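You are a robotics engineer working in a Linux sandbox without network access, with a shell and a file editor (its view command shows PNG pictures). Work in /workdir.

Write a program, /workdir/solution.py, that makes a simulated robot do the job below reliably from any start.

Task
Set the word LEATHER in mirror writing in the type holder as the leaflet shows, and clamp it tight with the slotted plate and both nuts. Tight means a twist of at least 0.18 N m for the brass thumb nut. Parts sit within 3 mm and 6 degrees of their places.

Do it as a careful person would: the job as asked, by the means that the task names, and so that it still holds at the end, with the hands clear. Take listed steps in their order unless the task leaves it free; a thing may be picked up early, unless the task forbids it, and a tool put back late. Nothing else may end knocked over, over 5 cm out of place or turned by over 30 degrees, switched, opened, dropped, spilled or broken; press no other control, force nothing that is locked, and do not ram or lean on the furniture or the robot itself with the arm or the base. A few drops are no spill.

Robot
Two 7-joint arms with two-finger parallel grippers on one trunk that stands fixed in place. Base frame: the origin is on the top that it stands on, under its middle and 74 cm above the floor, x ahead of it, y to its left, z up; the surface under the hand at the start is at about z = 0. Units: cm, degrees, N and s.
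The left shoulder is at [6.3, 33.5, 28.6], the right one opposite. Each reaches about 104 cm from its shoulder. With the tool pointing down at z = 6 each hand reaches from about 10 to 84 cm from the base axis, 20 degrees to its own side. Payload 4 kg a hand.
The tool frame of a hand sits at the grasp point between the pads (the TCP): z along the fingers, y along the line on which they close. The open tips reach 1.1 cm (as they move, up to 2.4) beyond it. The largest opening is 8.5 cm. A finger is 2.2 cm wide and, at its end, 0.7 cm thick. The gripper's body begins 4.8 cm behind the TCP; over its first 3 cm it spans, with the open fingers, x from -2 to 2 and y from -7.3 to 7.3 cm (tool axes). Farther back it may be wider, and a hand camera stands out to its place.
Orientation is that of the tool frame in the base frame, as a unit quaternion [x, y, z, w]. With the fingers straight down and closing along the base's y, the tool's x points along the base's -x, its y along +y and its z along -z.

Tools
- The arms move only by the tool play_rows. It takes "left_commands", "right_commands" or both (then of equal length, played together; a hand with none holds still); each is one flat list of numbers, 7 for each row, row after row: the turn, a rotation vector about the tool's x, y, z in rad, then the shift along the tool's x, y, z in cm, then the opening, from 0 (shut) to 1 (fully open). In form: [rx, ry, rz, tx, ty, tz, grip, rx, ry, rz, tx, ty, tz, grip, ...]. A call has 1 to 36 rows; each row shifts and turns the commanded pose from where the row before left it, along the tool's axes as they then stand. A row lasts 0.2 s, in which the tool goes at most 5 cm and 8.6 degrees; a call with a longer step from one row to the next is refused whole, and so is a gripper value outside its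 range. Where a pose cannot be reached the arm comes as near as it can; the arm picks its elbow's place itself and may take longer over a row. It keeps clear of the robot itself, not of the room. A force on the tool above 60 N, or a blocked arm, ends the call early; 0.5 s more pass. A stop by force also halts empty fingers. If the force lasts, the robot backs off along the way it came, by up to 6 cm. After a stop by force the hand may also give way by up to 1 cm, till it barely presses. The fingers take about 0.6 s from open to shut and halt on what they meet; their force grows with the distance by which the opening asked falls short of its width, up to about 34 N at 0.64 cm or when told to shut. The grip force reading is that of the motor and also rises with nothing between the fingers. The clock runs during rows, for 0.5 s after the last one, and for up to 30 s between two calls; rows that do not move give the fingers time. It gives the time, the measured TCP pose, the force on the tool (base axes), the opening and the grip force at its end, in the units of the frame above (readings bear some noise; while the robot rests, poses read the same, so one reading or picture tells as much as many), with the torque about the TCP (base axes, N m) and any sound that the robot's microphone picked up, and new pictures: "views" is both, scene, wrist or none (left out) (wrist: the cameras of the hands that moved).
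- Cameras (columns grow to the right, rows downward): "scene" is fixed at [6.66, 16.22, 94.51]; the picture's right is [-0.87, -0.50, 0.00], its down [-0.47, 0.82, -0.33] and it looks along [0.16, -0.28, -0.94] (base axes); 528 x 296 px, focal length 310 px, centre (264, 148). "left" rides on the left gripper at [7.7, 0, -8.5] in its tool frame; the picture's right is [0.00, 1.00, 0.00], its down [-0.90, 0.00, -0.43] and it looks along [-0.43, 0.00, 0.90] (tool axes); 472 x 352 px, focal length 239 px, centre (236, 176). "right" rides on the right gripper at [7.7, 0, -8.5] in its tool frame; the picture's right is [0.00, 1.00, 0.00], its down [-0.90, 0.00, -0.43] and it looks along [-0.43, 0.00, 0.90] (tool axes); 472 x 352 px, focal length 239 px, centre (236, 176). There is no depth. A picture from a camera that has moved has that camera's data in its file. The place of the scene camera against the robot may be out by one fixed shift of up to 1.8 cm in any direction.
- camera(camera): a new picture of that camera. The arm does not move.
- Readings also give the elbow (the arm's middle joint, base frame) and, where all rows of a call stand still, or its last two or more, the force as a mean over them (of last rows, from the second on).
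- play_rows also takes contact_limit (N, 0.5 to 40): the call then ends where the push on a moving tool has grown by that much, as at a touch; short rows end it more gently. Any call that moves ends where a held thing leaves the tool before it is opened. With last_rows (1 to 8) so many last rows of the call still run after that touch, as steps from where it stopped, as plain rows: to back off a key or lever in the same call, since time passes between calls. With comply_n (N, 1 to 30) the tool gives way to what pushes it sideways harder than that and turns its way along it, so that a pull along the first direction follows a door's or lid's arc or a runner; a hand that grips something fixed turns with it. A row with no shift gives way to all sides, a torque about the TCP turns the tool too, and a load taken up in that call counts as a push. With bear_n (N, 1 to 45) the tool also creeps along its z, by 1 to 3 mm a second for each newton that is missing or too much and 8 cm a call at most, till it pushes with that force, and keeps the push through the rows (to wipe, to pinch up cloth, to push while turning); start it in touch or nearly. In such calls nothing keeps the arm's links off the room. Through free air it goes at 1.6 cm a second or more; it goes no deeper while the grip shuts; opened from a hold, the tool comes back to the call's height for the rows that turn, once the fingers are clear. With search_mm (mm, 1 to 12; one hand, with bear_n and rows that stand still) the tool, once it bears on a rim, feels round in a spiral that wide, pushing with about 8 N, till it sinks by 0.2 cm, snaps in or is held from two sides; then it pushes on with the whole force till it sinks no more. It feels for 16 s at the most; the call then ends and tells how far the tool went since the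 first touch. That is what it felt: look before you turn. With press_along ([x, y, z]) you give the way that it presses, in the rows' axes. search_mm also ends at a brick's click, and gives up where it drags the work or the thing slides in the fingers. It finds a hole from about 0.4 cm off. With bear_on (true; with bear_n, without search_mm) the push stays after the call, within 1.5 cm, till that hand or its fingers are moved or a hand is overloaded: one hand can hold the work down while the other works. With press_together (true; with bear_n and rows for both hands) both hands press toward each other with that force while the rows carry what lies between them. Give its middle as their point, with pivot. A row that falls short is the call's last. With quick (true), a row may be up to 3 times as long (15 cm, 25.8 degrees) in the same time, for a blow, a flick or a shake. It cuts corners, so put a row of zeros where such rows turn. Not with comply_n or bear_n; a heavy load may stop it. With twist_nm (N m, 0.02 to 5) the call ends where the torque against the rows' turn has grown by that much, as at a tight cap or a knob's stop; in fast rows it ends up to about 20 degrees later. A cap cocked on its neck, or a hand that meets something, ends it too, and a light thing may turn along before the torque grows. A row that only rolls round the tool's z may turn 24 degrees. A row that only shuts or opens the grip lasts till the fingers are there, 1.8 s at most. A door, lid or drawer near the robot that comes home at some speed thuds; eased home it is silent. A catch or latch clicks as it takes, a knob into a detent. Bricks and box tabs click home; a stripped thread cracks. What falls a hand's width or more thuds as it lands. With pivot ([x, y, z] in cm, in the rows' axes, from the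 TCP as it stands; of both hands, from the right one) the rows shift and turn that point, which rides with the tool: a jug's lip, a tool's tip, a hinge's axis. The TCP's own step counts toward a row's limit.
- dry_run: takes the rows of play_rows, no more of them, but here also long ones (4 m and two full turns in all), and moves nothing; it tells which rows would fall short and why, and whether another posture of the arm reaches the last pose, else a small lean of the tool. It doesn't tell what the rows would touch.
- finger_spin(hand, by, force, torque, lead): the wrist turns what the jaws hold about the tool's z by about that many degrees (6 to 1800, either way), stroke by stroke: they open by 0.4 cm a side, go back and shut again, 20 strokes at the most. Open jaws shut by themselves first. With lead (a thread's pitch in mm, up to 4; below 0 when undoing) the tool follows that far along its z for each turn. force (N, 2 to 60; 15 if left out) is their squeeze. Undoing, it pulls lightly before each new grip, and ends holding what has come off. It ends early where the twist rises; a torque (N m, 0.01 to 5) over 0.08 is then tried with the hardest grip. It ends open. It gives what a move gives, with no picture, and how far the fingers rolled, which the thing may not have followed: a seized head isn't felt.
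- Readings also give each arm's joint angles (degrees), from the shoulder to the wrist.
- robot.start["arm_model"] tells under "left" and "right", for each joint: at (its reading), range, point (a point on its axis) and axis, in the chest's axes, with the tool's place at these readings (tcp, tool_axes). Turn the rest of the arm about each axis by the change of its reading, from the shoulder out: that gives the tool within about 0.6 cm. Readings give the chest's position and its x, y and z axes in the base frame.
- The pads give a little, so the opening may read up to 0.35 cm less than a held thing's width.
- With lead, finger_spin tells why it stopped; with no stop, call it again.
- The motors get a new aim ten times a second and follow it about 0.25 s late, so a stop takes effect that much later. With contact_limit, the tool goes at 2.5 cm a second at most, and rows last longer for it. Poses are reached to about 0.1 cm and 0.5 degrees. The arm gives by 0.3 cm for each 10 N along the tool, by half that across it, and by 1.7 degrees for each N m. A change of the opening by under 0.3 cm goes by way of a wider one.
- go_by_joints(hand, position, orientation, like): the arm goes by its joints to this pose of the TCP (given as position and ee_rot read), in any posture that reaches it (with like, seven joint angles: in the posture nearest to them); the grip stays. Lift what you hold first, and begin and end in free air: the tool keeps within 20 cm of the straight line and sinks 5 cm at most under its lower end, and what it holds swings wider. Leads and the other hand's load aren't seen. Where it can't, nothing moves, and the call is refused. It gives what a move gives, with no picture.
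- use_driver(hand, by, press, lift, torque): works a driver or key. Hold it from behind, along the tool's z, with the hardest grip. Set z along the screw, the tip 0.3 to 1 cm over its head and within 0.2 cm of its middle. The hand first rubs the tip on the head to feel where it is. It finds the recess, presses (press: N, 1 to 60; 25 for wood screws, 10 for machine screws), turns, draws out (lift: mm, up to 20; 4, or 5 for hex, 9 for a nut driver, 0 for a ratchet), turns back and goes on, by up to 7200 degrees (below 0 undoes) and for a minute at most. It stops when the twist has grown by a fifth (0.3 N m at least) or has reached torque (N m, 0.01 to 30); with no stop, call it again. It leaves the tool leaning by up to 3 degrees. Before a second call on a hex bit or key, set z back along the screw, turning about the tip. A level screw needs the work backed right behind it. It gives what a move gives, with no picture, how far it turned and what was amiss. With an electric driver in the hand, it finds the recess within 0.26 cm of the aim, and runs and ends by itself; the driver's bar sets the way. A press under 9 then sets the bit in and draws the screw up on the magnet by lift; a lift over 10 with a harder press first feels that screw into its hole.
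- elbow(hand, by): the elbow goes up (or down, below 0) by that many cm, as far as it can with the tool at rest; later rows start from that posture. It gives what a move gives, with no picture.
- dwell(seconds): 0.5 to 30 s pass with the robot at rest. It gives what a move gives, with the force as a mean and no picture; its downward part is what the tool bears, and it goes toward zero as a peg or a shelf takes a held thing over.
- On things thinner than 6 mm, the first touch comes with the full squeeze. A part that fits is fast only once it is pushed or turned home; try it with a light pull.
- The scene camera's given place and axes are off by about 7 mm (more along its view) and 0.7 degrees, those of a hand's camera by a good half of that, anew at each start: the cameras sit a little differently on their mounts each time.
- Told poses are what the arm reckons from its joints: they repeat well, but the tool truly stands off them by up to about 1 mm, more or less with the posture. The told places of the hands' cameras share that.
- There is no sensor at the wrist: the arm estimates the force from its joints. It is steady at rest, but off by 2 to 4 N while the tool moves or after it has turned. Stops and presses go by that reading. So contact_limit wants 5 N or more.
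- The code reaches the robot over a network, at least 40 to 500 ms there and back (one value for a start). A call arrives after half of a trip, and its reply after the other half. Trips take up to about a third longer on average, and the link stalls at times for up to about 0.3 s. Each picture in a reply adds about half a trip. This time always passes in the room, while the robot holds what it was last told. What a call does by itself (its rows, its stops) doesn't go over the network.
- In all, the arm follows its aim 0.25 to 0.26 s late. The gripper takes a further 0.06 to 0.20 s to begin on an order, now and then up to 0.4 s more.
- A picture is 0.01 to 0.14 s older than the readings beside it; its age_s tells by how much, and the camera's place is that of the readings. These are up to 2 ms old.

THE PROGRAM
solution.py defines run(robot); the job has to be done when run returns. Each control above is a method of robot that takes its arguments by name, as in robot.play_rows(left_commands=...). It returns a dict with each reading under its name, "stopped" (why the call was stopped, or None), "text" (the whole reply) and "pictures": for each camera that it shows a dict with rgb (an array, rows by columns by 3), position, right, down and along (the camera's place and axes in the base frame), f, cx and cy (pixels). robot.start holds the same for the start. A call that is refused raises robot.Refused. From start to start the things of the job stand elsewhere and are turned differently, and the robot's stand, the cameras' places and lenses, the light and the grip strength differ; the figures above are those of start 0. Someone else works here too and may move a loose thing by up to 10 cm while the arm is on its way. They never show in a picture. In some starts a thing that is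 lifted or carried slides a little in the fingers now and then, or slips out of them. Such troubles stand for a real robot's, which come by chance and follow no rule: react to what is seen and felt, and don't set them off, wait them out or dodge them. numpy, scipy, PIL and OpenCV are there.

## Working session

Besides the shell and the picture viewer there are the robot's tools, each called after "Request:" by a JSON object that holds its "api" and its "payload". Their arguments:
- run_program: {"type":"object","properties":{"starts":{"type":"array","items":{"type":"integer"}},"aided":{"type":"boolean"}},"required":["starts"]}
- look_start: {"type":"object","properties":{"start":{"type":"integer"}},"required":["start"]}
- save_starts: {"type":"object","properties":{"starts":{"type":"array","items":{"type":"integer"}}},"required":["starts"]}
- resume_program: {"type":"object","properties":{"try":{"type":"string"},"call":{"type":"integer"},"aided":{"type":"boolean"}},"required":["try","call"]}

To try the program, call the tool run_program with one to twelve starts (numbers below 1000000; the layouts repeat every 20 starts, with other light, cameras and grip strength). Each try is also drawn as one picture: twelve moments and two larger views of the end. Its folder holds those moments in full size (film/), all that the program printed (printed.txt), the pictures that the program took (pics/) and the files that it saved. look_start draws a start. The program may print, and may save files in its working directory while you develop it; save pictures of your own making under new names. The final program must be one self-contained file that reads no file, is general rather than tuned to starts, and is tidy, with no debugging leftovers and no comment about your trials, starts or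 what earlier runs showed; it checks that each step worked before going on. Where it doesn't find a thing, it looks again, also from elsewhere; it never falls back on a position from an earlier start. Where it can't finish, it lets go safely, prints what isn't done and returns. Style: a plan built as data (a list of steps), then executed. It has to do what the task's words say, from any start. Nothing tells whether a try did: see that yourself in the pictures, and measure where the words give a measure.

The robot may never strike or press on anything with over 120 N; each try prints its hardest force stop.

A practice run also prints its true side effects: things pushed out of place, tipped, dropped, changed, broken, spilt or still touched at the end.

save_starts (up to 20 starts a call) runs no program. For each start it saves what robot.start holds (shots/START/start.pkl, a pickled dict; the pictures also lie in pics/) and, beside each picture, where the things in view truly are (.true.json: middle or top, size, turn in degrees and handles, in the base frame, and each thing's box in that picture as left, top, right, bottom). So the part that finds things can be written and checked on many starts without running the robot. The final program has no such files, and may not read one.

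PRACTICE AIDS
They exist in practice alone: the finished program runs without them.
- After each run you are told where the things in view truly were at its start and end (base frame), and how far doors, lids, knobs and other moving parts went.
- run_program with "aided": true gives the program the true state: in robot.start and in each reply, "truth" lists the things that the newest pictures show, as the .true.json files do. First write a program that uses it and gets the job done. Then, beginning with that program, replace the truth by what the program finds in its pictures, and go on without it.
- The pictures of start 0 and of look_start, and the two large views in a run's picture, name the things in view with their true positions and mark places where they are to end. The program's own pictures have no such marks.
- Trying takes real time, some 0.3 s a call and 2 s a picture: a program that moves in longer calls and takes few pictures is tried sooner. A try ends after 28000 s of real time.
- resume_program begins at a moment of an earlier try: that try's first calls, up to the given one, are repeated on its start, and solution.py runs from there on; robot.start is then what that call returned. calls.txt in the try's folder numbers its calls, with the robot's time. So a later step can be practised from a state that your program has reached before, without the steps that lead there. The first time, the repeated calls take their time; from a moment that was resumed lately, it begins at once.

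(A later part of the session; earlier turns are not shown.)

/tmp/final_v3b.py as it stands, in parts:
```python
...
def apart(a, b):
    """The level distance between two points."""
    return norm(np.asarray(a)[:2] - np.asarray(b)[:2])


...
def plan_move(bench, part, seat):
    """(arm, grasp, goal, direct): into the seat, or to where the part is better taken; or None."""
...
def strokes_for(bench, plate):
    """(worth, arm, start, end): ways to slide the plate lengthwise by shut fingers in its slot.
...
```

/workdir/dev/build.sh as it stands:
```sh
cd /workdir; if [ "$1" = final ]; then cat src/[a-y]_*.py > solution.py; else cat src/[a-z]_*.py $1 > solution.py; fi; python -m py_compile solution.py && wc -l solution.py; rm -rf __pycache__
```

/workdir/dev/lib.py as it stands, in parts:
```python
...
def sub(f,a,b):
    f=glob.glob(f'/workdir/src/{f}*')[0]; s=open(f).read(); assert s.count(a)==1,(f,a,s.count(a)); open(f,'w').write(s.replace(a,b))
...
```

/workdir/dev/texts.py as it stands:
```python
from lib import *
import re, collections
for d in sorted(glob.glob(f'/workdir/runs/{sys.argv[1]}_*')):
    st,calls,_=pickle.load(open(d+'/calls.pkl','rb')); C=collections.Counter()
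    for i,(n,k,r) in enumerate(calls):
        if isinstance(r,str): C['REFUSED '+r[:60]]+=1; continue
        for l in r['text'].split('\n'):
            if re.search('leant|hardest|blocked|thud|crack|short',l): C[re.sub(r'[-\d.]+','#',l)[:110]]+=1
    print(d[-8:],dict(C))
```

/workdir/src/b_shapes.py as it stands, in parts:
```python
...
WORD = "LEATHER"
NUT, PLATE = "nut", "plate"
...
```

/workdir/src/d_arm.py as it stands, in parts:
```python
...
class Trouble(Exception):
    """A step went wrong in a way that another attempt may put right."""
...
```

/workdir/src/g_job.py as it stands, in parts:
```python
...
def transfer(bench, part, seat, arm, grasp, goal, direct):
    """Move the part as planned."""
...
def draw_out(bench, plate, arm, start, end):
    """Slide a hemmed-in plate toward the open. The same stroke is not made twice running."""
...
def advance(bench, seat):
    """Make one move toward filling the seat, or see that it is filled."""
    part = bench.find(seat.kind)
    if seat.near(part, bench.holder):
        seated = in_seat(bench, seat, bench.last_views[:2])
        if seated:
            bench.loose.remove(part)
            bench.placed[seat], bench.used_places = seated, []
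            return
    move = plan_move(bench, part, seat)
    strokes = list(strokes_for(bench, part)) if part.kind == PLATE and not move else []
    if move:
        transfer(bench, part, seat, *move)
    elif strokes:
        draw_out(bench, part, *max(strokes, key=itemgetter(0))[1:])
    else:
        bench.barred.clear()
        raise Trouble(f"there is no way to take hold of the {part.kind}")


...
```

```bash
cd /workdir/dev; cat > t33.py <<'E'
from lib import *
sub('g_','''    move = plan_move(bench, part, seat)
    strokes = list(strokes_for(bench, part)) if part.kind == PLATE and not move else []
    if move:
        transfer(bench, part, seat, *move)
    elif strokes:
        draw_out(bench, part, *max(strokes, key=itemgetter(0))[1:])
    else:
        bench.barred.clear()
        raise Trouble(f"there is no way to take hold of the {part.kind}")
''','''    in_the_way = [other for other in bench.loose if other is not part and part.kind != PLATE
                  and other.kind in (*WORD, NUT) and apart(other.middle, part.middle) < 6]
    for mover in [part] + in_the_way:
        move = plan_move(bench, mover, seat)
        if move:
            transfer(bench, mover, seat, *move)
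            return
    strokes = list(strokes_for(bench, part)) if part.kind == PLATE else []
    if not strokes:
        bench.barred.clear()
        raise Trouble(f"there is no way to take hold of the {part.kind}")
    draw_out(bench, part, *max(strokes, key=itemgetter(0))[1:])
''')
E
python t33.py; python fake.py "[19]" "[('drop',1),('drop',5),('drop','plate'),('move',8)]"; sed -n 28,60p /tmp/fake19.txt | cut -c1-220
```

```text
== 19
Trying to set the L type: the L slipped out of the fingers
Trying to set the E type: the E slipped out of the fingers
Trying to lay on the slotted plate: the plate slipped out of the fingers
LEATHER is set and clamped.
sim 1262 real 71 calls 596 pics 151 grabs 16 hits 2
 82 stock [plate<35.10 24.73 1.31 y4.1> E<34.90 0.31 -0.06 y-16.9> V<38.82 0.11 0.52 y-90.0> A<21.64 0.61 -0.16 y-80.2> M<44.22 6.71 0.54 y-90.0> R<34.23 9.98 -0.18 y-30.8> nut<40.90 -10.30 0.00 y-0.0> T<42.79 -16.58 -0.
 92  fit_fallen [V83 V85 V87 V89 V91] [34.2, 12.5, 1.1] [L E A T H E R plate nut nut]  -> L<33.00 12.78 0.61 y137.3 t91.7> (0.8s)
 92 examine  ?<34.29 12.68 0.00 y0.0> -> L<33.00 12.78 0.61 y137.3 t91.7> (2.5s)
 92 plan_move  L<33.00 12.78 0.61 y137.3 t91.7> Seat(L 4.53) -> None (0.9s)
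 92 plan_move  R<34.17 9.93 -0.18 y-30.9> Seat(L 4.53) -> [left Grasp(<0.90 0.00 4.07 y0.0v> w1.8 o3.4 c1.68) <22.00 -5.50 0.00 y-30.9> False] (1.2s)
 92 > pick  R<34.17 9.93 -0.18 y-30.9> Grasp(<0.90 0.00 4.07 y0.0v> w1.8 o3.4 c1.68)
 99 > set_down  <22.00 -5.50 0.00 y-30.9>
 99  route  [34.9, 9.5, 5.9] [22.8, -6.0, 4.1] -> [] (0.1s)
102  play_rows {'contact_limit': 6} [22.8, -6.0, 3.9] [0.0, 0.0, 0.0] 1.81 [the force on the tool changed]
119  fit_fallen [V108 V110 V112 V114 V116 V118] [34.2, 12.4, 0.7] [L E A T H E R plate nut nut]  -> L<33.00 12.75 0.63 y-180.0 t91.4> (1.4s)
119 examine  L<33.00 12.78 0.61 y137.3 t91.7> -> L<33.00 12.75 0.63 y-180.0 t91.4> (3.1s)
119 plan_move  L<33.00 12.75 0.63 y-180.0 t91.4> Seat(L 4.53) -> [left Grasp(<-2.45 0.00 2.87 y0.0 t55.0v> w1.8 o3.4 c2.84) <42.00 -25.50 0.00 y-56.5> False] (2.0s)
119 > pick  L<33.00 12.75 0.63 y-180.0 t91.4> Grasp(<-2.45 0.00 2.87 y0.0 t55.0v> w1.8 o3.4 c2.84)
127 > set_down  <42.00 -25.50 0.00 y-56.5>
127  route  [35.8, 11.9, 5.0] [40.6, -23.5, 2.9] -> [[31.0, 4.5, 0.0], [31.0, -11.5, 0.0], [31.0, -19.5, 0.0]] (0.1s)
140  play_rows {'contact_limit': 6} [40.6, -23.5, 2.9] [0.0, 0.0, 0.0] 1.81 [the force on the tool changed]
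153  settled  [V150 V152] L<41.91 -25.47 -0.22 y-56.4> -> L<42.00 -25.49 0.00 y-56.4> (0.1s)
153 examine  L<42.00 -25.50 0.00 y-56.5> -> L<42.00 -25.49 0.00 y-56.4> (0.5s)
153 plan_move  L<42.00 -25.49 0.00 y-56.4> Seat(L 4.53) -> [left Grasp(<-0.65 0.00 3.57 y180.0v> w1.8 o3.4 c1.03) <4.53 0.00 1.60 y0.0> True] (0.3s)
153 > pick  L<42.00 -25.49 0.00 y-56.4> Grasp(<-0.65 0.00 3.57 y180.0v> w1.8 o3.4 c1.03)
160 load V159 L<-0.65 0.00 3.58 y180.0v> at <42.01 -25.49 -0.03 y-56.3> moved 0.01
161 > insert  Seat(L 4.53) <4.53 0.00 1.60 y0.0>
161  route  [41.6, -25.0, 5.6] [30.0, 0.9, 5.2] -> [[35.0, -11.5, 0.0]] (0.1s)
165  load V164 L<-0.68 0.00 3.63 y180.0v> at <30.00 0.23 5.44 y-90.0> moved 0.06
165  holder [V164] <30.00 4.49 0.00 y-90.0>
167  play_rows {'contact_limit': 6} [30.0, 0.6, 5.2] [0.0, 0.0, 0.0] 1.80 [the force on the tool changed]
175  settled  [V172 V174] L<30.00 -0.04 1.60 y-90.0> -> L<30.00 -0.02 1.59 y-89.8> (0.1s)
175 examine  L<30.00 -0.04 1.60 y-90.0> -> L<30.00 -0.02 1.59 y-89.8> (0.3s)
175  holder [V172 V174] <30.00 4.48 0.00 y-90.0>
175  settled  [V172 V174] L<30.00 -0.05 1.60 y-90.0> -> L<30.00 -0.02 1.59 y-89.8> (0.1s)
175 in_seat  Seat(L 4.53) [V172 V174] -> L<4.50 -0.00 1.59 y0.1> (0.1s)
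175 STEP set the E type t 329
179  settled  [V176 V178] E<34.96 0.24 -0.20 y-16.9> -> E<34.91 0.29 0.00 y-17.1> (0.1s)
```

```bash
cd /workdir/dev; awk 'length>100' ../src/[a-y]*.py; sh build.sh; cp -r ../src /tmp/src_v4a; nohup python fake.py "range(20,40)" "[('drop',1),('drop',4),('drop',8),('drop',12),('drop','nut')]" > /tmp/fa.txt 2>&1 &
```

```text
2067 solution.py
```

Request:
{"api": "run_program", "payload": {"starts": [257,280,281,282,285,286,289,290,291,294,295,296], "aided": true}}

```text
start 257: the program ran to its end; ended at 1392 s after 551 calls; force stops 0; side effects: none; picture: runs/026_start257/film.png
truly, at the start (base frame, cm): letter l type middle [13.1, -2.3, 1.4], turned 32.0 degrees; letter e type middle [32.6, 21.3, 1.4], turned 63.0 degrees; letter a type middle [20.5, -24.7, 1.4], turned -135.0 degrees; letter t type middle [7.6, 10.5, 1.4], turned -11.0 degrees; letter h type middle [40.2, -15.6, 1.4], turned -17.0 degrees; letter e type middle [28.2, 29.0, 1.4], turned 119.0 degrees; letter r type middle [33.3, -10.1, 1.4], turned -127.0 degrees; slotted plate middle [17.4, 22.3, 1.7], turned 9.0 degrees; brass thumb nut middle [9.0, -14.1, 0.6], turned -114.0 degrees; brass thumb nut middle [30.2, -14.8, 0.6], turned 17.0 degrees; leaflet middle [50.9, 9.6, 13.3], turned -89.0 degrees; letter m type middle [34.2, 6.7, 2.0], turned -90.0 degrees; letter v type middle [28.8, 0.1, 2.0], turned -90.0 degrees; type board middle [31.5, 4.5, 0.5], turned -90.0 degrees
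truly, at the end (base frame, cm): letter l type middle [20.0, 0.0, 3.0], turned -90.0 degrees; letter e type middle [20.0, 1.2, 3.0], turned -90.0 degrees; letter a type middle [20.0, 2.7, 3.0], turned -90.0 degrees; letter t type middle [20.0, 4.3, 3.0], turned -90.0 degrees; letter h type middle [20.0, 5.8, 3.0], turned -91.0 degrees; letter e type middle [20.0, 7.3, 3.0], turned -90.0 degrees; letter r type middle [20.0, 8.9, 3.0], turned -90.0 degrees; slotted plate middle [20.0, 4.5, 2.5], turned 90.0 degrees; brass thumb nut middle [20.0, 13.1, 3.3], turned -155.0 degrees; brass thumb nut middle [20.0, -4.1, 3.3], turned -13.0 degrees
Trying to set the A type: the left arm did not arrive
Trying to set the T type: the T slipped out of the fingers
Trying to set the H type: the H slipped out of the fingers
Trying to set the H type: the H slipped out of the fingers
LEATHER is set and clamped.

start 280: the program ran to its end; ended at 1273 s after 437 calls; force stops 0; side effects: none; picture: runs/026_start280/film.png
truly, at the start (base frame, cm): letter l type middle [22.9, -25.7, 1.4], turned -76.0 degrees; letter e type middle [39.0, -25.7, 1.4], turned -81.0 degrees; letter a type middle [29.2, -11.5, 1.4], turned -95.0 degrees; letter t type middle [39.8, 21.6, 1.4], turned 116.0 degrees; letter h type middle [37.2, -16.1, 1.4], turned -32.0 degrees; letter e type middle [21.9, -11.6, 1.4], turned 95.0 degrees; letter r type middle [17.7, -22.2, 1.4], turned -138.0 degrees; slotted plate middle [25.0, 21.5, 1.7], turned 10.0 degrees; brass thumb nut middle [17.3, -15.9, 0.6], turned 64.0 degrees; brass thumb nut middle [18.4, -0.1, 0.6], turned 171.0 degrees; letter v type middle [33.8, 0.1, 2.0], turned -90.0 degrees; letter m type middle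 [39.2, 6.7, 2.0], turned -90.0 degrees; leaflet middle [54.8, 10.1, 13.3], turned -87.0 degrees; type board middle [36.5, 4.5, 0.5], turned -90.0 degrees; plate rest middle [25.0, 21.5, 0.7], turned -80.0 degrees
truly, at the end (base frame, cm): letter l type middle [25.0, 0.0, 3.0], turned -90.0 degrees; letter e type middle [25.0, 7.2, 3.0], turned -90.0 degrees; letter a type middle [25.0, 2.7, 3.0], turned -90.0 degrees; letter t type middle [25.0, 4.3, 3.0], turned -90.0 degrees; letter h type middle [24.9, 5.8, 3.0], turned -90.0 degrees; letter e type middle [24.9, 1.2, 3.0], turned -90.0 degrees; letter r type middle [25.0, 8.9, 3.0], turned -90.0 degrees; slotted plate middle [24.9, 4.5, 2.5], turned 90.0 degrees; brass thumb nut middle [25.0, 13.1, 3.3], turned -155.0 degrees; brass thumb nut middle [25.0, -4.1, 3.3], turned 139.0 degrees
Trying to set the T type: the T slipped out of the fingers
LEATHER is set and clamped.

start 281: the program ran to its end; ended at 1254 s after 464 calls; force stops 0; side effects: none; picture: runs/026_start281/film.png
truly, at the start (base frame, cm): letter l type middle [41.0, -15.9, 1.4], turned -82.0 degrees; letter e type middle [34.3, -12.5, 1.4], turned -105.0 degrees; letter a type middle [44.1, -19.8, 1.4], turned -39.0 degrees; letter t type middle [43.0, 18.4, 1.4], turned -54.0 degrees; letter h type middle [23.6, 18.8, 1.4], turned -2.0 degrees; letter e type middle [29.6, -12.0, 1.4], turned 1.0 degrees; letter r type middle [24.3, -6.8, 1.4], turned 86.0 degrees; slotted plate middle [37.0, 23.5, 1.7], turned 0.0 degrees; brass thumb nut middle [21.3, -25.3, 0.6], turned 107.0 degrees; brass thumb nut middle [17.9, 0.3, 0.6], turned -142.0 degrees; leaflet middle [62.2, 9.7, 13.3], turned -88.0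 degrees; letter m type middle [44.2, 6.7, 2.0], turned -90.0 degrees; type board middle [41.5, 4.5, 0.5], turned -90.0 degrees; letter v type middle [38.8, 0.1, 2.0], turned -90.0 degrees; plate rest middle [37.0, 23.5, 0.7], turned -90.0 degrees
truly, at the end (base frame, cm): letter l type middle [30.0, 0.0, 3.0], turned -90.0 degrees; letter e type middle [30.0, 7.3, 3.0], turned -90.0 degrees; letter a type middle [30.0, 2.7, 3.0], turned -90.0 degrees; letter t type middle [30.0, 4.3, 3.0], turned -90.0 degrees; letter h type middle [30.0, 5.8, 3.0], turned 90.0 degrees; letter e type middle [30.0, 1.2, 3.0], turned -90.0 degrees; letter r type middle [30.0, 8.8, 3.0], turned -90.0 degrees; slotted plate middle [29.9, 4.5, 2.5], turned 90.0 degrees; brass thumb nut middle [30.0, 13.1, 3.3], turned -49.0 degrees; brass thumb nut middle [30.0, -4.1, 3.3], turned -146.0 degrees
LEATHER is set and clamped.

start 282: the program ran to its end; ended at 1278 s after 464 calls; force stops 0; side effects: none; picture: runs/026_start282/film.png
truly, at the start (base frame, cm): letter l type middle [16.6, 7.5, 1.4], turned -111.0 degrees; letter e type middle [38.9, -21.4, 1.4], turned -109.0 degrees; letter a type middle [33.8, -4.6, 1.4], turned -153.0 degrees; letter t type middle [43.6, -15.6, 1.4], turned -136.0 degrees; letter h type middle [36.3, 31.7, 1.4], turned 110.0 degrees; letter e type middle [31.4, -27.2, 1.4], turned 23.0 degrees; letter r type middle [34.0, 11.3, 1.4], turned 142.0 degrees; slotted plate middle [33.6, 22.4, 1.7], turned 0.0 degrees; brass thumb nut middle [30.4, -19.3, 0.6], turned -50.0 degrees; brass thumb nut middle [21.4, -6.5, 0.6], turned 132.0 degrees; leaflet middle [59.4, -1.6, 13.3], turned -92.0 degrees; white stiffener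 frame middle [34.0, 38.7, 1.5], turned 0.0 degrees; letter v type middle [38.8, -4.9, 2.0], turned -90.0 degrees; plate rest middle [33.6, 22.4, 0.7], turned -90.0 degrees; zip rest middle [34.0, 42.0, 0.7], turned -90.0 degrees; letter m type middle [44.2, 1.7, 2.0], turned -90.0 degrees
truly, at the end (base frame, cm): letter l type middle [30.0, -5.0, 3.0], turned -90.0 degrees; letter e type middle [30.0, -3.8, 3.0], turned -90.0 degrees; letter a type middle [30.0, -2.3, 3.0], turned -90.0 degrees; letter t type middle [30.0, -0.7, 3.0], turned -90.0 degrees; letter h type middle [30.0, 0.8, 3.0], turned -90.0 degrees; letter e type middle [30.0, 2.3, 3.0], turned -90.0 degrees; letter r type middle [30.0, 3.8, 3.0], turned -89.0 degrees; slotted plate middle [29.9, -0.5, 2.5], turned -90.0 degrees; brass thumb nut middle [30.0, 8.1, 3.3], turned 144.0 degrees; brass thumb nut middle [30.0, -9.1, 3.3], turned -3.0 degrees
LEATHER is set and clamped.

start 285: the program ran to its end; ended at 1235 s after 451 calls; force stops 0; side effects: none; picture: runs/026_start285/film.png
truly, at the start (base frame, cm): letter l type middle [29.4, -10.9, 1.4], turned 133.0 degrees; letter e type middle [41.1, -13.8, 1.4], turned -118.0 degrees; letter a type middle [30.5, -23.0, 1.4], turned -171.0 degrees; letter t type middle [38.2, 21.1, 1.4], turned -126.0 degrees; letter h type middle [36.8, 12.7, 1.4], turned -16.0 degrees; letter e type middle [35.3, -15.0, 1.4], turned 46.0 degrees; letter r type middle [16.8, -12.2, 1.4], turned -18.0 degrees; slotted plate middle [24.7, 18.6, 1.7], turned 2.0 degrees; brass thumb nut middle [25.3, -19.8, 0.6], turned -44.0 degrees; brass thumb nut middle [30.9, -29.3, 0.6], turned -21.0 degrees; leaflet middle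 [56.9, -0.1, 13.3], turned -92.0 degrees; letter m type middle [39.2, 1.7, 2.0], turned -90.0 degrees; letter v type middle [33.8, -4.9, 2.0], turned -90.0 degrees; type board middle [36.5, -0.5, 0.5], turned -90.0 degrees
truly, at the end (base frame, cm): letter l type middle [25.0, -5.0, 3.0], turned -90.0 degrees; letter e type middle [25.0, 2.2, 3.0], turned -90.0 degrees; letter a type middle [25.0, -2.3, 3.0], turned -90.0 degrees; letter t type middle [25.0, -0.7, 3.0], turned -90.0 degrees; letter h type middle [25.0, 0.8, 3.0], turned -90.0 degrees; letter e type middle [25.0, -3.8, 3.0], turned -90.0 degrees; letter r type middle [25.0, 3.8, 3.0], turned -90.0 degrees; slotted plate middle [24.9, -0.4, 2.5], turned 90.0 degrees; brass thumb nut middle [25.0, -9.1, 3.3], turned -180.0 degrees; brass thumb nut middle [25.0, 8.1, 3.3], turned 163.0 degrees
Trying to set the T type: the T is no longer where it was
LEATHER is set and clamped.

start 286: the program ran to its end; ended at 1272 s after 468 calls; force stops 0; side effects: none; picture: runs/026_start286/film.png
truly, at the start (base frame, cm): letter l type middle [19.5, -8.4, 1.4], turned 170.0 degrees; letter e type middle [28.6, -25.1, 1.4], turned 87.0 degrees; letter a type middle [15.7, -1.9, 1.4], turned -151.0 degrees; letter t type middle [24.8, 28.0, 1.4], turned 167.0 degrees; letter h type middle [29.9, 5.5, 1.4], turned -106.0 degrees; letter e type middle [26.5, -18.7, 1.4], turned 166.0 degrees; letter r type middle [37.0, -26.5, 1.4], turned 103.0 degrees; slotted plate middle [21.9, 16.7, 1.7], turned 8.0 degrees; brass thumb nut middle [20.7, -21.3, 0.6], turned -50.0 degrees; brass thumb nut middle [36.4, -16.5, 0.6], turned 17.0 degrees; leaflet middle [54.4, -12.7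, 13.3], turned -95.0 degrees; letter m type middle [39.2, 1.7, 2.0], turned -90.0 degrees; letter v type middle [33.8, -4.9, 2.0], turned -90.0 degrees; type board middle [36.5, -0.5, 0.5], turned -90.0 degrees
truly, at the end (base frame, cm): letter l type middle [25.0, -5.0, 3.0], turned -90.0 degrees; letter e type middle [25.0, 2.3, 3.0], turned -90.0 degrees; letter a type middle [25.0, -2.3, 3.0], turned -90.0 degrees; letter t type middle [25.0, -0.7, 3.0], turned -90.0 degrees; letter h type middle [25.0, 0.8, 3.0], turned -90.0 degrees; letter e type middle [25.0, -3.8, 3.0], turned -90.0 degrees; letter r type middle [25.0, 3.8, 3.0], turned -90.0 degrees; slotted plate middle [25.0, -0.5, 2.5], turned 90.0 degrees; brass thumb nut middle [25.0, 8.1, 3.3], turned 109.0 degrees; brass thumb nut middle [25.0, -9.1, 3.3], turned -29.0 degrees
Trying to start the left nut: the nut slipped out of the fingers
LEATHER is set and clamped.

start 289: the program ran to its end; ended at 1367 s after 468 calls; force stops 0; side effects: none; picture: runs/026_start289/film.png
truly, at the start (base frame, cm): letter l type middle [19.0, 7.4, 1.4], turned -83.0 degrees; letter e type middle [35.7, 18.2, 1.4], turned -146.0 degrees; letter a type middle [26.1, -15.0, 1.4], turned 77.0 degrees; letter t type middle [25.0, 11.6, 1.4], turned -125.0 degrees; letter h type middle [21.1, -0.9, 1.4], turned 80.0 degrees; letter e type middle [34.0, -20.3, 1.4], turned -90.0 degrees; letter r type middle [41.2, -17.3, 1.4], turned -86.0 degrees; slotted plate middle [27.4, 29.2, 1.7], turned 33.0 degrees; brass thumb nut middle [15.7, 12.9, 0.6], turned 117.0 degrees; brass thumb nut middle [37.0, -12.3, 0.6], turned -80.0 degrees; leaflet middle [60.1, 12.0, 13.3],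 turned -86.0 degrees; letter m type middle [44.2, 6.7, 2.0], turned -90.0 degrees; type board middle [41.5, 4.5, 0.5], turned -90.0 degrees; letter v type middle [38.8, 0.1, 2.0], turned -90.0 degrees; plate rest middle [27.4, 29.2, 0.7], turned -57.0 degrees; white stiffener frame middle [34.0, 43.7, 1.5], turned 0.0 degrees
truly, at the end (base frame, cm): letter l type middle [30.0, 0.0, 3.0], turned -90.0 degrees; letter e type middle [30.0, 1.3, 3.0], turned -90.0 degrees; letter a type middle [30.0, 2.8, 3.0], turned -90.0 degrees; letter t type middle [30.0, 4.3, 3.0], turned -90.0 degrees; letter h type middle [30.0, 5.8, 3.0], turned -90.0 degrees; letter e type middle [30.0, 7.3, 3.0], turned -90.0 degrees; letter r type middle [30.0, 8.8, 3.0], turned -90.0 degrees; slotted plate middle [30.0, 4.6, 2.5], turned 89.0 degrees; brass thumb nut middle [30.0, 13.1, 3.3], turned 57.0 degrees; brass thumb nut middle [30.0, -4.1, 3.3], turned -126.0 degrees
Trying to set the H type: the H slipped out of the fingers
Trying to set the E type: the E slipped out of the fingers
LEATHER is set and clamped.

start 290: the program ran to its end; ended at 1216 s after 447 calls; force stops 0; side effects: none; picture: runs/026_start290/film.png
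truly, at the start (base frame, cm): letter l type middle [39.6, 34.2, 1.4], turned 92.0 degrees; letter e type middle [38.2, -23.4, 1.4], turned 133.0 degrees; letter a type middle [21.4, -20.4, 1.4], turned -86.0 degrees; letter t type middle [18.7, 11.2, 1.4], turned -91.0 degrees; letter h type middle [35.8, 29.9, 1.4], turned -25.0 degrees; letter e type middle [35.6, -12.8, 1.4], turned -55.0 degrees; letter r type middle [26.1, 29.9, 1.4], turned -156.0 degrees; slotted plate middle [38.9, 22.2, 1.7], turned -1.0 degrees; brass thumb nut middle [20.8, 0.8, 0.6], turned 144.0 degrees; brass thumb nut middle [22.3, 5.8, 0.6], turned -178.0 degrees; letter v type middle [38.8, 0.1, 2.0], turned -90.0 degrees; white stiffener frame middle [34.0, 43.7, 1.5], turned 0.0 degrees; letter m type middle [44.2, 6.7, 2.0], turned -90.0 degrees; black zip middle [34.0, 50.3, 1.7], turned 0.0 degrees; type board middle [41.5, 4.5, 0.5], turned -90.0 degrees; zip rest middle [34.0, 47.0, 0.7], turned -90.0 degrees
truly, at the end (base frame, cm): letter l type middle [30.0, 0.0, 3.0], turned -90.0 degrees; letter e type middle [30.0, 7.3, 3.0], turned -90.0 degrees; letter a type middle [30.0, 2.8, 3.0], turned -90.0 degrees; letter t type middle [30.0, 4.3, 3.0], turned -90.0 degrees; letter h type middle [30.0, 5.8, 3.0], turned -90.0 degrees; letter e type middle [30.0, 1.2, 3.0], turned -90.0 degrees; letter r type middle [30.0, 8.9, 3.0], turned -90.0 degrees; slotted plate middle [30.0, 4.6, 2.5], turned 90.0 degrees; brass thumb nut middle [30.0, 13.1, 3.3], turned 81.0 degrees; brass thumb nut middle [30.0, -4.1, 3.3], turned 90.0 degrees
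Trying to set the A type: the A is no longer where it was
LEATHER is set and clamped.

start 291: the program ran to its end; ended at 1431 s after 546 calls; force stops 0; side effects: none; picture: runs/026_start291/film.png
truly, at the start (base frame, cm): letter l type middle [39.9, 6.9, 2.0], turned -96.0 degrees; letter e type middle [17.5, -8.8, 1.4], turned 13.0 degrees; letter a type middle [23.5, 3.1, 1.4], turned 136.0 degrees; letter t type middle [35.9, -8.1, 1.4], turned 1.0 degrees; letter h type middle [20.9, -1.7, 1.4], turned 168.0 degrees; letter e type middle [41.0, -14.7, 1.4], turned -149.0 degrees; letter r type middle [42.0, -19.3, 1.4], turned -95.0 degrees; slotted plate middle [30.9, 29.1, 1.7], turned -19.0 degrees; brass thumb nut middle [26.1, -12.6, 0.6], turned 64.0 degrees; brass thumb nut middle [32.3, -13.8, 0.6], turned 1.0 degrees; letter m type middle [45.5, 8.3, 2.0], turned -96.0 degrees; leaflet middle [60.8, -0.4, 13.3], turned -88.0 degrees; type board middle [42.6, 6.3, 0.5], turned -96.0 degrees; letter v type middle [39.5, 2.2, 2.0], turned -96.0 degrees; plate rest middle [30.9, 29.1, 0.7], turned -109.0 degrees; white stiffener frame middle [34.0, 43.7, 1.5], turned 0.0 degrees
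truly, at the end (base frame, cm): letter l type middle [30.0, 0.0, 3.0], turned -90.0 degrees; letter e type middle [30.0, 1.2, 3.0], turned -90.0 degrees; letter a type middle [30.0, 2.7, 3.0], turned -90.0 degrees; letter t type middle [30.0, 4.3, 3.0], turned -90.0 degrees; letter h type middle [30.0, 5.8, 3.0], turned -90.0 degrees; letter e type middle [30.0, 7.4, 3.0], turned -90.0 degrees; letter r type middle [30.0, 8.9, 3.0], turned -90.0 degrees; slotted plate middle [30.0, 4.6, 2.5], turned 90.0 degrees; brass thumb nut middle [30.0, 13.1, 3.3], turned -1.0 degrees; brass thumb nut middle [30.0, -4.1, 3.3], turned -5.0 degrees
Trying to set the T type: the T slipped out of the fingers
Trying to set the H type: the H slipped out of the fingers
Trying to set the E type: the E slipped out of the fingers
LEATHER is set and clamped.

start 294: the program ran to its end; ended at 1310 s after 483 calls; force stops 0; side effects: none; picture: runs/026_start294/film.png
truly, at the start (base frame, cm): letter l type middle [33.7, 2.2, 1.4], turned 131.0 degrees; letter e type middle [23.1, -0.4, 1.4], turned 175.0 degrees; letter a type middle [23.1, 12.8, 1.4], turned -66.0 degrees; letter t type middle [15.9, 4.7, 1.4], turned 170.0 degrees; letter h type middle [44.6, -10.4, 1.4], turned -22.0 degrees; letter e type middle [24.3, -17.9, 1.4], turned 45.0 degrees; letter r type middle [26.3, -11.8, 1.4], turned -21.0 degrees; slotted plate middle [38.9, 26.6, 1.7], turned 2.0 degrees; brass thumb nut middle [30.5, -11.7, 0.6], turned -99.0 degrees; brass thumb nut middle [40.0, -11.7, 0.6], turned -158.0 degrees; leaflet middle [61.2, 11.4, 13.3], turned -91.0 degrees; letter m type middle [44.2, 6.7, 2.0], turned -90.0 degrees; type board middle [41.5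, 4.5, 0.5], turned -90.0 degrees; letter v type middle [38.8, 0.1, 2.0], turned -90.0 degrees; plate rest middle [38.9, 26.6, 0.7], turned -88.0 degrees; white stiffener frame middle [34.0, 43.7, 1.5], turned 0.0 degrees
truly, at the end (base frame, cm): letter l type middle [30.0, 0.0, 3.0], turned -90.0 degrees; letter e type middle [30.0, 1.2, 3.0], turned -90.0 degrees; letter a type middle [30.0, 2.7, 3.0], turned -90.0 degrees; letter t type middle [30.0, 4.3, 3.0], turned -90.0 degrees; letter h type middle [30.0, 5.8, 3.0], turned -90.0 degrees; letter e type middle [30.0, 7.2, 3.0], turned -90.0 degrees; letter r type middle [30.0, 8.8, 3.0], turned -90.0 degrees; slotted plate middle [30.0, 4.6, 2.5], turned -90.0 degrees; brass thumb nut middle [30.0, -4.1, 3.3], turned -2.0 degrees; brass thumb nut middle [30.0, 13.1, 3.3], turned -53.0 degrees
Trying to set the E type: the E slipped out of the fingers
Trying to start the right nut: the nut slipped out of the fingers
LEATHER is set and clamped.

start 295: the program ran to its end; ended at 1328 s after 436 calls; force stops 0; side effects: none; picture: runs/026_start295/film.png
truly, at the start (base frame, cm): letter l type middle [22.3, 7.7, 1.4], turned 15.0 degrees; letter e type middle [42.2, 24.3, 1.4], turned -66.0 degrees; letter a type middle [34.2, -25.2, 1.4], turned 29.0 degrees; letter t type middle [34.3, -3.9, 1.4], turned 152.0 degrees; letter h type middle [25.5, -14.7, 1.4], turned 57.0 degrees; letter e type middle [42.6, -19.8, 1.4], turned 153.0 degrees; letter r type middle [38.2, -10.1, 1.4], turned 180.0 degrees; slotted plate middle [28.2, 24.4, 1.7], turned -13.0 degrees; brass thumb nut middle [27.3, -20.3, 0.6], turned -81.0 degrees; brass thumb nut middle [37.8, -19.4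, 0.6], turned 25.0 degrees; leaflet middle [60.2, 0.9, 13.3], turned -88.0 degrees; letter m type middle [44.2, 6.7, 2.0], turned -90.0 degrees; letter v type middle [38.8, 0.1, 2.0], turned -90.0 degrees; type board middle [41.5, 4.5, 0.5], turned -90.0 degrees; plate rest middle [28.2, 24.4, 0.7], turned -103.0 degrees
truly, at the end (base frame, cm): letter l type middle [30.0, 0.0, 3.0], turned -90.0 degrees; letter e type middle [30.0, 7.2, 3.0], turned -90.0 degrees; letter a type middle [29.9, 2.7, 3.0], turned -90.0 degrees; letter t type middle [30.0, 4.3, 3.0], turned -90.0 degrees; letter h type middle [30.0, 5.8, 3.0], turned 90.0 degrees; letter e type middle [30.0, 1.2, 3.0], turned -90.0 degrees; letter r type middle [30.0, 8.8, 3.0], turned -90.0 degrees; slotted plate middle [30.0, 4.5, 2.5], turned 90.0 degrees; brass thumb nut middle [30.0, 13.1, 3.3], turned 118.0 degrees; brass thumb nut middle [30.0, -4.1, 3.3], turned -6.0 degrees
LEATHER is set and clamped.

start 296: the program ran to its end; ended at 1185 s after 453 calls; force stops 0; side effects: none; picture: runs/026_start296/film.png
truly, at the start (base frame, cm): letter l type middle [25.0, -23.7, 1.4], turned -79.0 degrees; letter e type middle [16.3, -0.4, 1.4], turned 168.0 degrees; letter a type middle [24.0, -2.0, 1.4], turned -19.0 degrees; letter t type middle [44.2, -22.8, 1.4], turned 132.0 degrees; letter h type middle [43.2, 29.0, 1.4], turned 67.0 degrees; letter e type middle [35.9, -19.4, 1.4], turned 32.0 degrees; letter r type middle [34.6, -13.3, 1.4], turned 109.0 degrees; slotted plate middle [30.8, 21.0, 1.7], turned -7.0 degrees; brass thumb nut middle [44.5, -11.4, 0.6], turned 127.0 degrees; brass thumb nut middle [27.2, -17.4, 0.6], turned 28.0 degrees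; letter v type middle [38.8, 0.1, 2.0], turned -90.0 degrees; letter m type middle [44.2, 6.7, 2.0], turned -90.0 degrees; leaflet middle [59.6, 6.2, 13.3], turned -88.0 degrees; type board middle [41.5, 4.5, 0.5], turned -90.0 degrees; plate rest middle [30.8, 21.0, 0.7], turned -97.0 degrees
truly, at the end (base frame, cm): letter l type middle [30.0, 0.0, 3.0], turned -90.0 degrees; letter e type middle [30.0, 1.2, 3.0], turned -90.0 degrees; letter a type middle [30.0, 2.7, 3.0], turned -90.0 degrees; letter t type middle [30.0, 4.3, 3.0], turned -90.0 degrees; letter h type middle [30.0, 5.8, 3.0], turned 90.0 degrees; letter e type middle [30.0, 7.2, 3.0], turned -90.0 degrees; letter r type middle [30.0, 8.7, 3.0], turned -90.0 degrees; slotted plate middle [30.0, 4.5, 2.5], turned 90.0 degrees; brass thumb nut middle [30.0, -4.1, 3.3], turned 110.0 degrees; brass thumb nut middle [30.0, 13.1, 3.3], turned -144.0 degrees
Trying to set the L type: the L slipped out of the fingers
Trying to lay on the slotted plate: the plate slipped out of the fingers
LEATHER is set and clamped.
```

```bash
cd /workdir/dev; python texts.py 026; python swings.py 026; cat /tmp/fa.txt | grep -v "slipped out" | cut -c1-150
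```

```text
start257 {'left hand out of reach, approached as far as the arm can: row # (row #: the arm would meet the other arm; shor': 1}
start280 {}
start281 {}
start282 {}
start285 {}
start286 {}
start289 {}
start290 {}
start291 {}
start294 {}
start295 {}
start296 {}
1811 start call left dev sink tilt span miss time width
[257.0, 177.0, 0.0, 1.0, 0.7, 1.5, 267.0, 203.6, 5.2, 1.8, 0.4, 3.1, 36.6, 1.0, 6.2]
[280.0, 401.0, 1.0, 5.4, 3.1, 9.9, 168.7, 1.9, 9.4, 3.8, 0.4, 20.1, 0.1, 0.0, 0.2]
[286.0, 276.0, 1.0, 1.2, 0.0, 1.8, 50.5, 15.1, 3.1, 8.5, 0.2, 4.0, 0.0, 0.0, 13.0]
[289.0, 3.0, 1.0, 0.2, 0.0, 0.0, 33.2, 13.0, 2.7, 8.5, 33.7, 0.3, 0.0, 0.0, 9.2]
[289.0, 165.0, 1.0, 0.0, 0.0, 0.0, 94.4, 54.4, 3.4, 1.8, 0.1, 0.0, 42.2, 1.0, 5.9]
[289.0, 306.0, 1.0, 0.6, 0.0, 0.0, 27.6, 14.4, 2.5, 8.5, 11.2, 0.3, 0.1, 0.0, 13.3]
[291.0, 3.0, 1.0, 0.3, 0.0, 0.0, 32.9, 12.3, 2.6, 8.5, 34.2, 0.3, 0.1, 0.0, 9.1]
[291.0, 136.0, 1.0, 0.6, 0.0, 0.0, 101.4, 60.8, 3.3, 1.8, 0.3, 0.1, 31.4, 1.0, 13.2]
[291.0, 248.0, 0.0, 0.2, 0.0, 0.0, 98.3, 43.1, 3.8, 1.8, 0.1, 0.0, 31.2, 1.0, 10.8]
[291.0, 301.0, 0.0, 0.5, 0.5, 1.0, 77.6, 77.2, 1.1, 1.7, 1.4, 3.0, 0.1, 1.0, 3.0]
[291.0, 382.0, 1.0, 0.9, 0.0, 0.0, 26.1, 22.5, 2.2, 8.5, 15.1, 0.5, 0.1, 0.0, 17.5]
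[294.0, 3.0, 1.0, 0.3, 0.0, 0.0, 33.1, 12.1, 2.6, 8.5, 33.7, 0.3, 0.1, 0.0, 9.2]
[294.0, 231.0, 1.0, 0.7, 0.0, 0.0, 81.4, 65.5, 2.3, 1.8, 0.2, 0.0, 32.5, 1.0, 13.0]
[294.0, 341.0, 1.0, 0.2, 0.0, 0.0, 154.0, 107.8, 3.9, 2.6, 0.1, 0.1, 33.3, 1.0, 7.7]
[296.0, 3.0, 1.0, 0.2, 0.0, 0.0, 32.6, 12.2, 2.4, 8.5, 33.8, 0.3, 0.0, 0.0, 9.1]
[296.0, 248.0, 1.0, 1.0, 0.0, 2.8, 49.0, 12.3, 2.9, 8.5, 0.1, 5.6, 0.0, 0.0, 11.9]
first two: [296.    1.    1.   10.8   0.    0.  162.    4.2   9.1   8.5  45.   34.2   0.2   0.   46.8]
== 20
LEATHER is set and clamped.
sim 1631 real 109 calls 799 pics 188 grabs 22 hits 2
== 21
LEATHER is set and clamped.
sim 1674 real 141 calls 849 pics 192 grabs 24 hits 2
== 22
LEATHER is set and clamped.
sim 1788 real 109 calls 911 pics 220 grabs 27 hits 0
== 23
LEATHER is set and clamped.
sim 1661 real 101 calls 857 pics 208 grabs 25 hits 2
== 24
Trying to set the L type: the L is no longer where it was
Trying to set the L type: the L is no longer where it was
Trying to set the L type: the L is no longer where it was
Trying to set the L type: the L is no longer where it was
Trying to set the L type: the L is no longer where it was
Not done: set the L type; set the E type; set the A type; set the T type; set the H type; set the E type; set the R type; proofread the word; lay on t
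sim 469 real 38 calls 269 pics 69 grabs 4 hits 0
== 25
LEATHER is set and clamped.
sim 1608 real 83 calls 805 pics 186 grabs 23 hits 4
== 26
Trying to set the E type: no E is to be seen
Trying to set the E type: no E is to be seen
LEATHER is set and clamped.
sim 1943 real 101 calls 947 pics 240 grabs 22 hits 1
== 27
LEATHER is set and clamped.
sim 1818 real 141 calls 906 pics 205 grabs 26 hits 3
== 28
LEATHER is set and clamped.
sim 1718 real 159 calls 881 pics 206 grabs 25 hits 3
== 29
LEATHER is set and clamped.
sim 1605 real 98 calls 817 pics 195 grabs 24 hits 2
== 30
LEATHER is set and clamped.
sim 1756 real 116 calls 877 pics 209 grabs 24 hits 2
== 31
LEATHER is set and clamped.
sim 1758 real 109 calls 905 pics 207 grabs 26 hits 2
== 32
Trying to set the H type: the fingers did not close on the H
LEATHER is set and clamped.
sim 1559 real 131 calls 766 pics 179 grabs 23 hits 1
== 33
LEATHER is set and clamped.
sim 1773 real 92 calls 863 pics 200 grabs 25 hits 4
== 34
Trying to start the left nut: no nut is to be seen
LEATHER is set and clamped.
sim 1699 real 94 calls 823 pics 195 grabs 22 hits 4
== 35
LEATHER is set and clamped.
sim 1581 real 88 calls 790 pics 193 grabs 23 hits 2
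== 36
LEATHER is set and clamped.
sim 1599 real 145 calls 786 pics 188 grabs 22 hits 3
== 37
LEATHER is set and clamped.
sim 1814 real 97 calls 895 pics 199 grabs 24 hits 1
```

```bash
cd /workdir/dev; grep -v "settled\|route" /tmp/fake24.txt | sed -n 8,60p | cut -c1-260; echo ....; grep -n "EVENT\|PRINT" /tmp/fake26.txt /tmp/fake34.txt | cut -c1-200
```

```text
 27 stock [?<33.95 23.89 0.00 y0.0> ?<49.14 2.86 0.00 y0.0> ?<48.10 -20.30 0.00 y0.0> ?<33.36 -28.62 0.00 y0.0> plate<36.71 14.20 1.35 y0.8> L<32.95 8.34 0.00 y103.6> V<38.81 -9.87 0.54 y-90.1> nut<21.52 -7.90 0.03 y-0.0> M<44.21 -3.28 0.54 y-89.9> H<32.79 -23
 27 STEP set the L type t 74
 31 examine  L<13.80 -6.86 -0.17 y80.3> -> L<13.87 -6.80 0.00 y79.9> (0.5s)
 31 plan_move  L<13.87 -6.80 0.00 y79.9> Seat(L 4.53) -> [left Grasp(<-0.65 0.00 3.57 y0.0v> w1.8 o3.4 c1.03) <4.53 0.00 1.60 y0.0> True] (0.5s)
 31 > pick  L<13.87 -6.80 0.00 y79.9> Grasp(<-0.65 0.00 3.57 y0.0v> w1.8 o3.4 c1.03)
 38 load V37 L<0.64 -0.00 3.57 y0.0v> at <13.89 -6.80 -0.01 y79.8> moved 0.01
 39 > insert  Seat(L 4.53) <4.53 0.00 1.60 y0.0>
 40  EVENT L<24.22 -17.89 1.27 y139.0 t98.0>
 40  go_by_joints {'hand': 'left'} [19.0, -12.9, 7.4] [0.0, 0.0, 0.0] 0 [the held thing left the tool]
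 41  TROUBLE insert the L slipped out of the fingers (0.4s)
 41 PRINT Trying to set the L type: the L slipped out of the fingers
 48 stock [?<33.95 23.89 0.00 y0.0> ?<49.14 2.86 0.00 y0.0> ?<48.10 -20.30 0.00 y0.0> ?<33.36 -28.62 0.00 y0.0> plate<36.71 14.20 1.35 y0.8> L<32.95 8.34 0.00 y103.6> V<38.81 -9.87 0.54 y-90.1> nut<21.52 -7.90 0.03 y-0.0> M<44.21 -3.28 0.54 y-89.9> H<32.79 -23
 60  fit_fallen [V49 V51 V53 V55 V57 V59] [25.1, -16.9, 1.1] [L E A T H E R plate nut nut]  -> L<24.21 -17.88 1.28 y138.0 t98.0> (1.3s)
 60 examine  L<25.04 -16.84 0.02 y-40.4> -> L<24.21 -17.88 1.28 y138.0 t98.0> (3.1s)
 60 plan_move  L<24.21 -17.88 1.28 y138.0 t98.0> Seat(L 4.53) -> [left Grasp(<0.00 1.78 1.65 y0.0 t90.0> w1.2 o2.8 c0.61) <39.40 -25.01 1.27 y158.0 t98.0> False] (1.3s)
 60 > pick  L<24.21 -17.88 1.28 y138.0 t98.0> Grasp(<0.00 1.78 1.65 y0.0 t90.0> w1.2 o2.8 c0.61)
 70 > set_down  <39.40 -25.01 1.27 y158.0 t98.0>
 75  play_rows {'contact_limit': 6} [40.1, -23.3, 2.8] [0.0, 0.0, 0.0] 1.24 [the force on the tool changed]
 93  fit_fallen [V82 V84 V86 V88 V90 V92] [32.8, 8.0, 0.9] [L E A T H E R plate nut nut]  -> L<31.54 7.58 0.76 y-178.5 t91.4> (1.2s)
 93 examine  L<32.95 8.34 0.00 y103.6> -> L<31.54 7.58 0.76 y-178.5 t91.4> (2.8s)
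 93 plan_move  L<31.54 7.58 0.76 y-178.5 t91.4> Seat(L 4.53) -> [left Grasp(<-2.15 0.00 3.27 y0.0 t55.0v> w1.8 o3.4 c2.07) <22.00 6.50 0.00 y-123.5> False] (1.2s)
 93 > pick  L<31.54 7.58 0.76 y-178.5 t91.4> Grasp(<-2.15 0.00 3.27 y0.0 t55.0v> w1.8 o3.4 c2.07)
102 > set_down  <22.00 6.50 0.00 y-123.5>
110  play_rows {'contact_limit': 6} [23.2, 8.3, 3.3] [0.0, 0.0, 0.0] 1.82 [the force on the tool changed]
122 examine  L<22.00 6.50 0.00 y-123.5> -> E<22.00 6.50 0.00 y-123.9> (0.6s)
132  fit_fallen [V123 V125 V127 V129 V131] [39.9, -23.8, 1.1] [L E A T H E R plate nut nut]  -> L<39.42 -25.02 1.33 y159.0 t98.5> (0.9s)
132 examine  L<39.40 -25.01 1.27 y158.0 t98.0> -> L<39.42 -25.02 1.33 y159.0 t98.5> (2.4s)
132 plan_move  L<39.42 -25.02 1.33 y159.0 t98.5> Seat(L 4.53) -> [left Grasp(<0.00 1.96 3.07 y-90.0 t55.0v> w1.2 o2.8 c1.35) <40.01 -23.49 0.00 y19.0> False] (0.4s)
132 > pick  L<39.42 -25.02 1.33 y159.0 t98.5> Grasp(<0.00 1.96 3.07 y-90.0 t55.0v> w1.2 o2.8 c1.35)
144 > set_down  <40.01 -23.49 0.00 y19.0>
145  EVENT L<50.90 -10.12 1.27 y-136.2 t98.0>
145  go_by_joints {'hand': 'left'} [47.0, -13.3, 7.9] [0.0, 0.0, 0.0] 0 [the held thing left the tool]
146  TROUBLE set_down the L slipped out of the fingers (0.3s)
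146 PRINT Trying to set the L type: the L slipped out of the fingers
154 stock [plate<36.71 14.20 1.35 y0.8> V<38.81 -9.87 0.54 y-90.1> nut<21.52 -7.90 0.03 y-0.0> M<44.21 -3.28 0.54 y-89.9> E<23.17 -2.33 -0.12 y19.1> H<32.81 -23.18 -0.11 y173.9> nut<48.17 -20.68 0.04 y-0.0> T<33.40 -28.93 -0.26 y13.1> A<49.44 2.42 -0.35 y-162.
164  fit_fallen [V155 V157 V159 V161 V163] [50.0, -9.2, 1.2] [L E A T H E R plate nut nut]  -> L<50.88 -10.14 1.25 y-136.5 t98.0> (0.9s)
164 examine  L<49.93 -9.23 0.02 y43.2> -> L<50.88 -10.14 1.25 y-136.5 t98.0> (1.9s)
164 plan_move  L<50.88 -10.14 1.25 y-136.5 t98.0> Seat(L 4.53) -> [left Grasp(<0.00 1.96 2.87 y-90.0 t55.0v> w1.2 o2.8 c1.37) <42.01 -19.49 0.00 y123.5> False] (0.5s)
164 > pick  L<50.88 -10.14 1.25 y-136.5 t98.0> Grasp(<0.00 1.96 2.87 y-90.0 t55.0v> w1.2 o2.8 c1.37)
171  TROUBLE pick the L is no longer where it was (0.3s)
171 PRINT Trying to set the L type: the L is no longer where it was
186  fit_fallen [V177 V179 V181 V183 V185] [50.0, -9.2, 1.2] [L E A T H E R plate nut nut]  -> L<50.89 -10.14 1.27 y-136.5 t97.9> (0.9s)
186 examine  L<50.88 -10.14 1.25 y-136.5 t98.0> -> L<50.89 -10.14 1.27 y-136.5 t97.9> (2.3s)
186 plan_move  L<50.89 -10.14 1.27 y-136.5 t97.9> Seat(L 4.53) -> [left Grasp(<0.00 1.96 2.87 y-90.0 t55.0v> w1.2 o2.8 c1.37) <42.01 -19.49 0.00 y123.5> False] (0.4s)
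186 > pick  L<50.89 -10.14 1.27 y-136.5 t97.9> Grasp(<0.00 1.96 2.87 y-90.0 t55.0v> w1.2 o2.8 c1.37)
194  TROUBLE pick the L is no longer where it was (0.3s)
194 PRINT Trying to set the L type: the L is no longer where it was
209  fit_fallen [V200 V202 V204 V206 V208] [50.0, -9.2, 1.2] [L E A T H E R plate nut nut]  -> L<50.88 -10.14 1.27 y-136.6 t97.8> (0.9s)
209 examine  L<50.89 -10.14 1.27 y-136.5 t97.9> -> L<50.88 -10.14 1.27 y-136.6 t97.8> (2.1s)
209 plan_move  L<50.88 -10.14 1.27 y-136.6 t97.8> Seat(L 4.53) -> [left Grasp(<0.00 1.96 2.87 y-90.0 t55.0v> w1.2 o2.8 c1.37) <42.01 -19.49 0.00 y123.4> False] (0.4s)
209 > pick  L<50.88 -10.14 1.27 y-136.6 t97.8> Grasp(<0.00 1.96 2.87 y-90.0 t55.0v> w1.2 o2.8 c1.37)
217  TROUBLE pick the L is no longer where it was (0.3s)
217 PRINT Trying to set the L type: the L is no longer where it was
....
/tmp/fake26.txt:17: 40  EVENT L<18.25 -9.05 1.27 y92.4 t98.0>
/tmp/fake26.txt:20: 41 PRINT Trying to set the L type: the L slipped out of the fingers
/tmp/fake26.txt:52:125  EVENT E<18.16 -18.82 2.70 y-133.0v>
/tmp/fake26.txt:55:126 PRINT Trying to set the E type: the E slipped out of the fingers
/tmp/fake26.txt:103:253  EVENT E<31.55 33.60 0.65 y72.2 t90.0>
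/tmp/fake26.txt:106:254 PRINT Trying to set the T type: the E slipped out of the fingers
/tmp/fake26.txt:167:427 PRINT Trying to set the E type: no E is to be seen
/tmp/fake26.txt:180:464  EVENT E<18.72 27.49 2.70 y-4.2v>
/tmp/fake26.txt:183:465 PRINT Trying to set the E type: the E slipped out of the fingers
/tmp/fake26.txt:194:529 PRINT Trying to set the E type: no E is to be seen
/tmp/fake26.txt:302:771  EVENT nut<34.94 -16.04 1.25 y97.5 t90.0>
/tmp/fake26.txt:305:772 PRINT Trying to start the right nut: the nut slipped out of the fingers
/tmp/fake34.txt:16: 46  EVENT L<35.77 -16.81 0.60 y86.3 t90.0>
/tmp/fake34.txt:19: 47 PRINT Trying to set the L type: the L slipped out of the fingers
/tmp/fake34.txt:53:131  EVENT E<23.57 7.88 2.70 y5.0v>
/tmp/fake34.txt:56:132 PRINT Trying to set the E type: the E slipped out of the fingers
/tmp/fake34.txt:117:253  EVENT H<35.35 6.25 2.70 y-161.8v>
/tmp/fake34.txt:120:254 PRINT Trying to set the H type: the H slipped out of the fingers
/tmp/fake34.txt:156:415  EVENT H<23.51 -0.28 1.27 y176.3 t98.0>
/tmp/fake34.txt:159:416 PRINT Trying to set the H type: the H slipped out of the fingers
/tmp/fake34.txt:263:600  EVENT nut<24.73 -4.37 1.25 y42.4 t90.0>
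/tmp/fake34.txt:266:601 PRINT Trying to start the right nut: the nut slipped out of the fingers
/tmp/fake34.txt:287:659 PRINT Trying to start the left nut: no nut is to be seen
```

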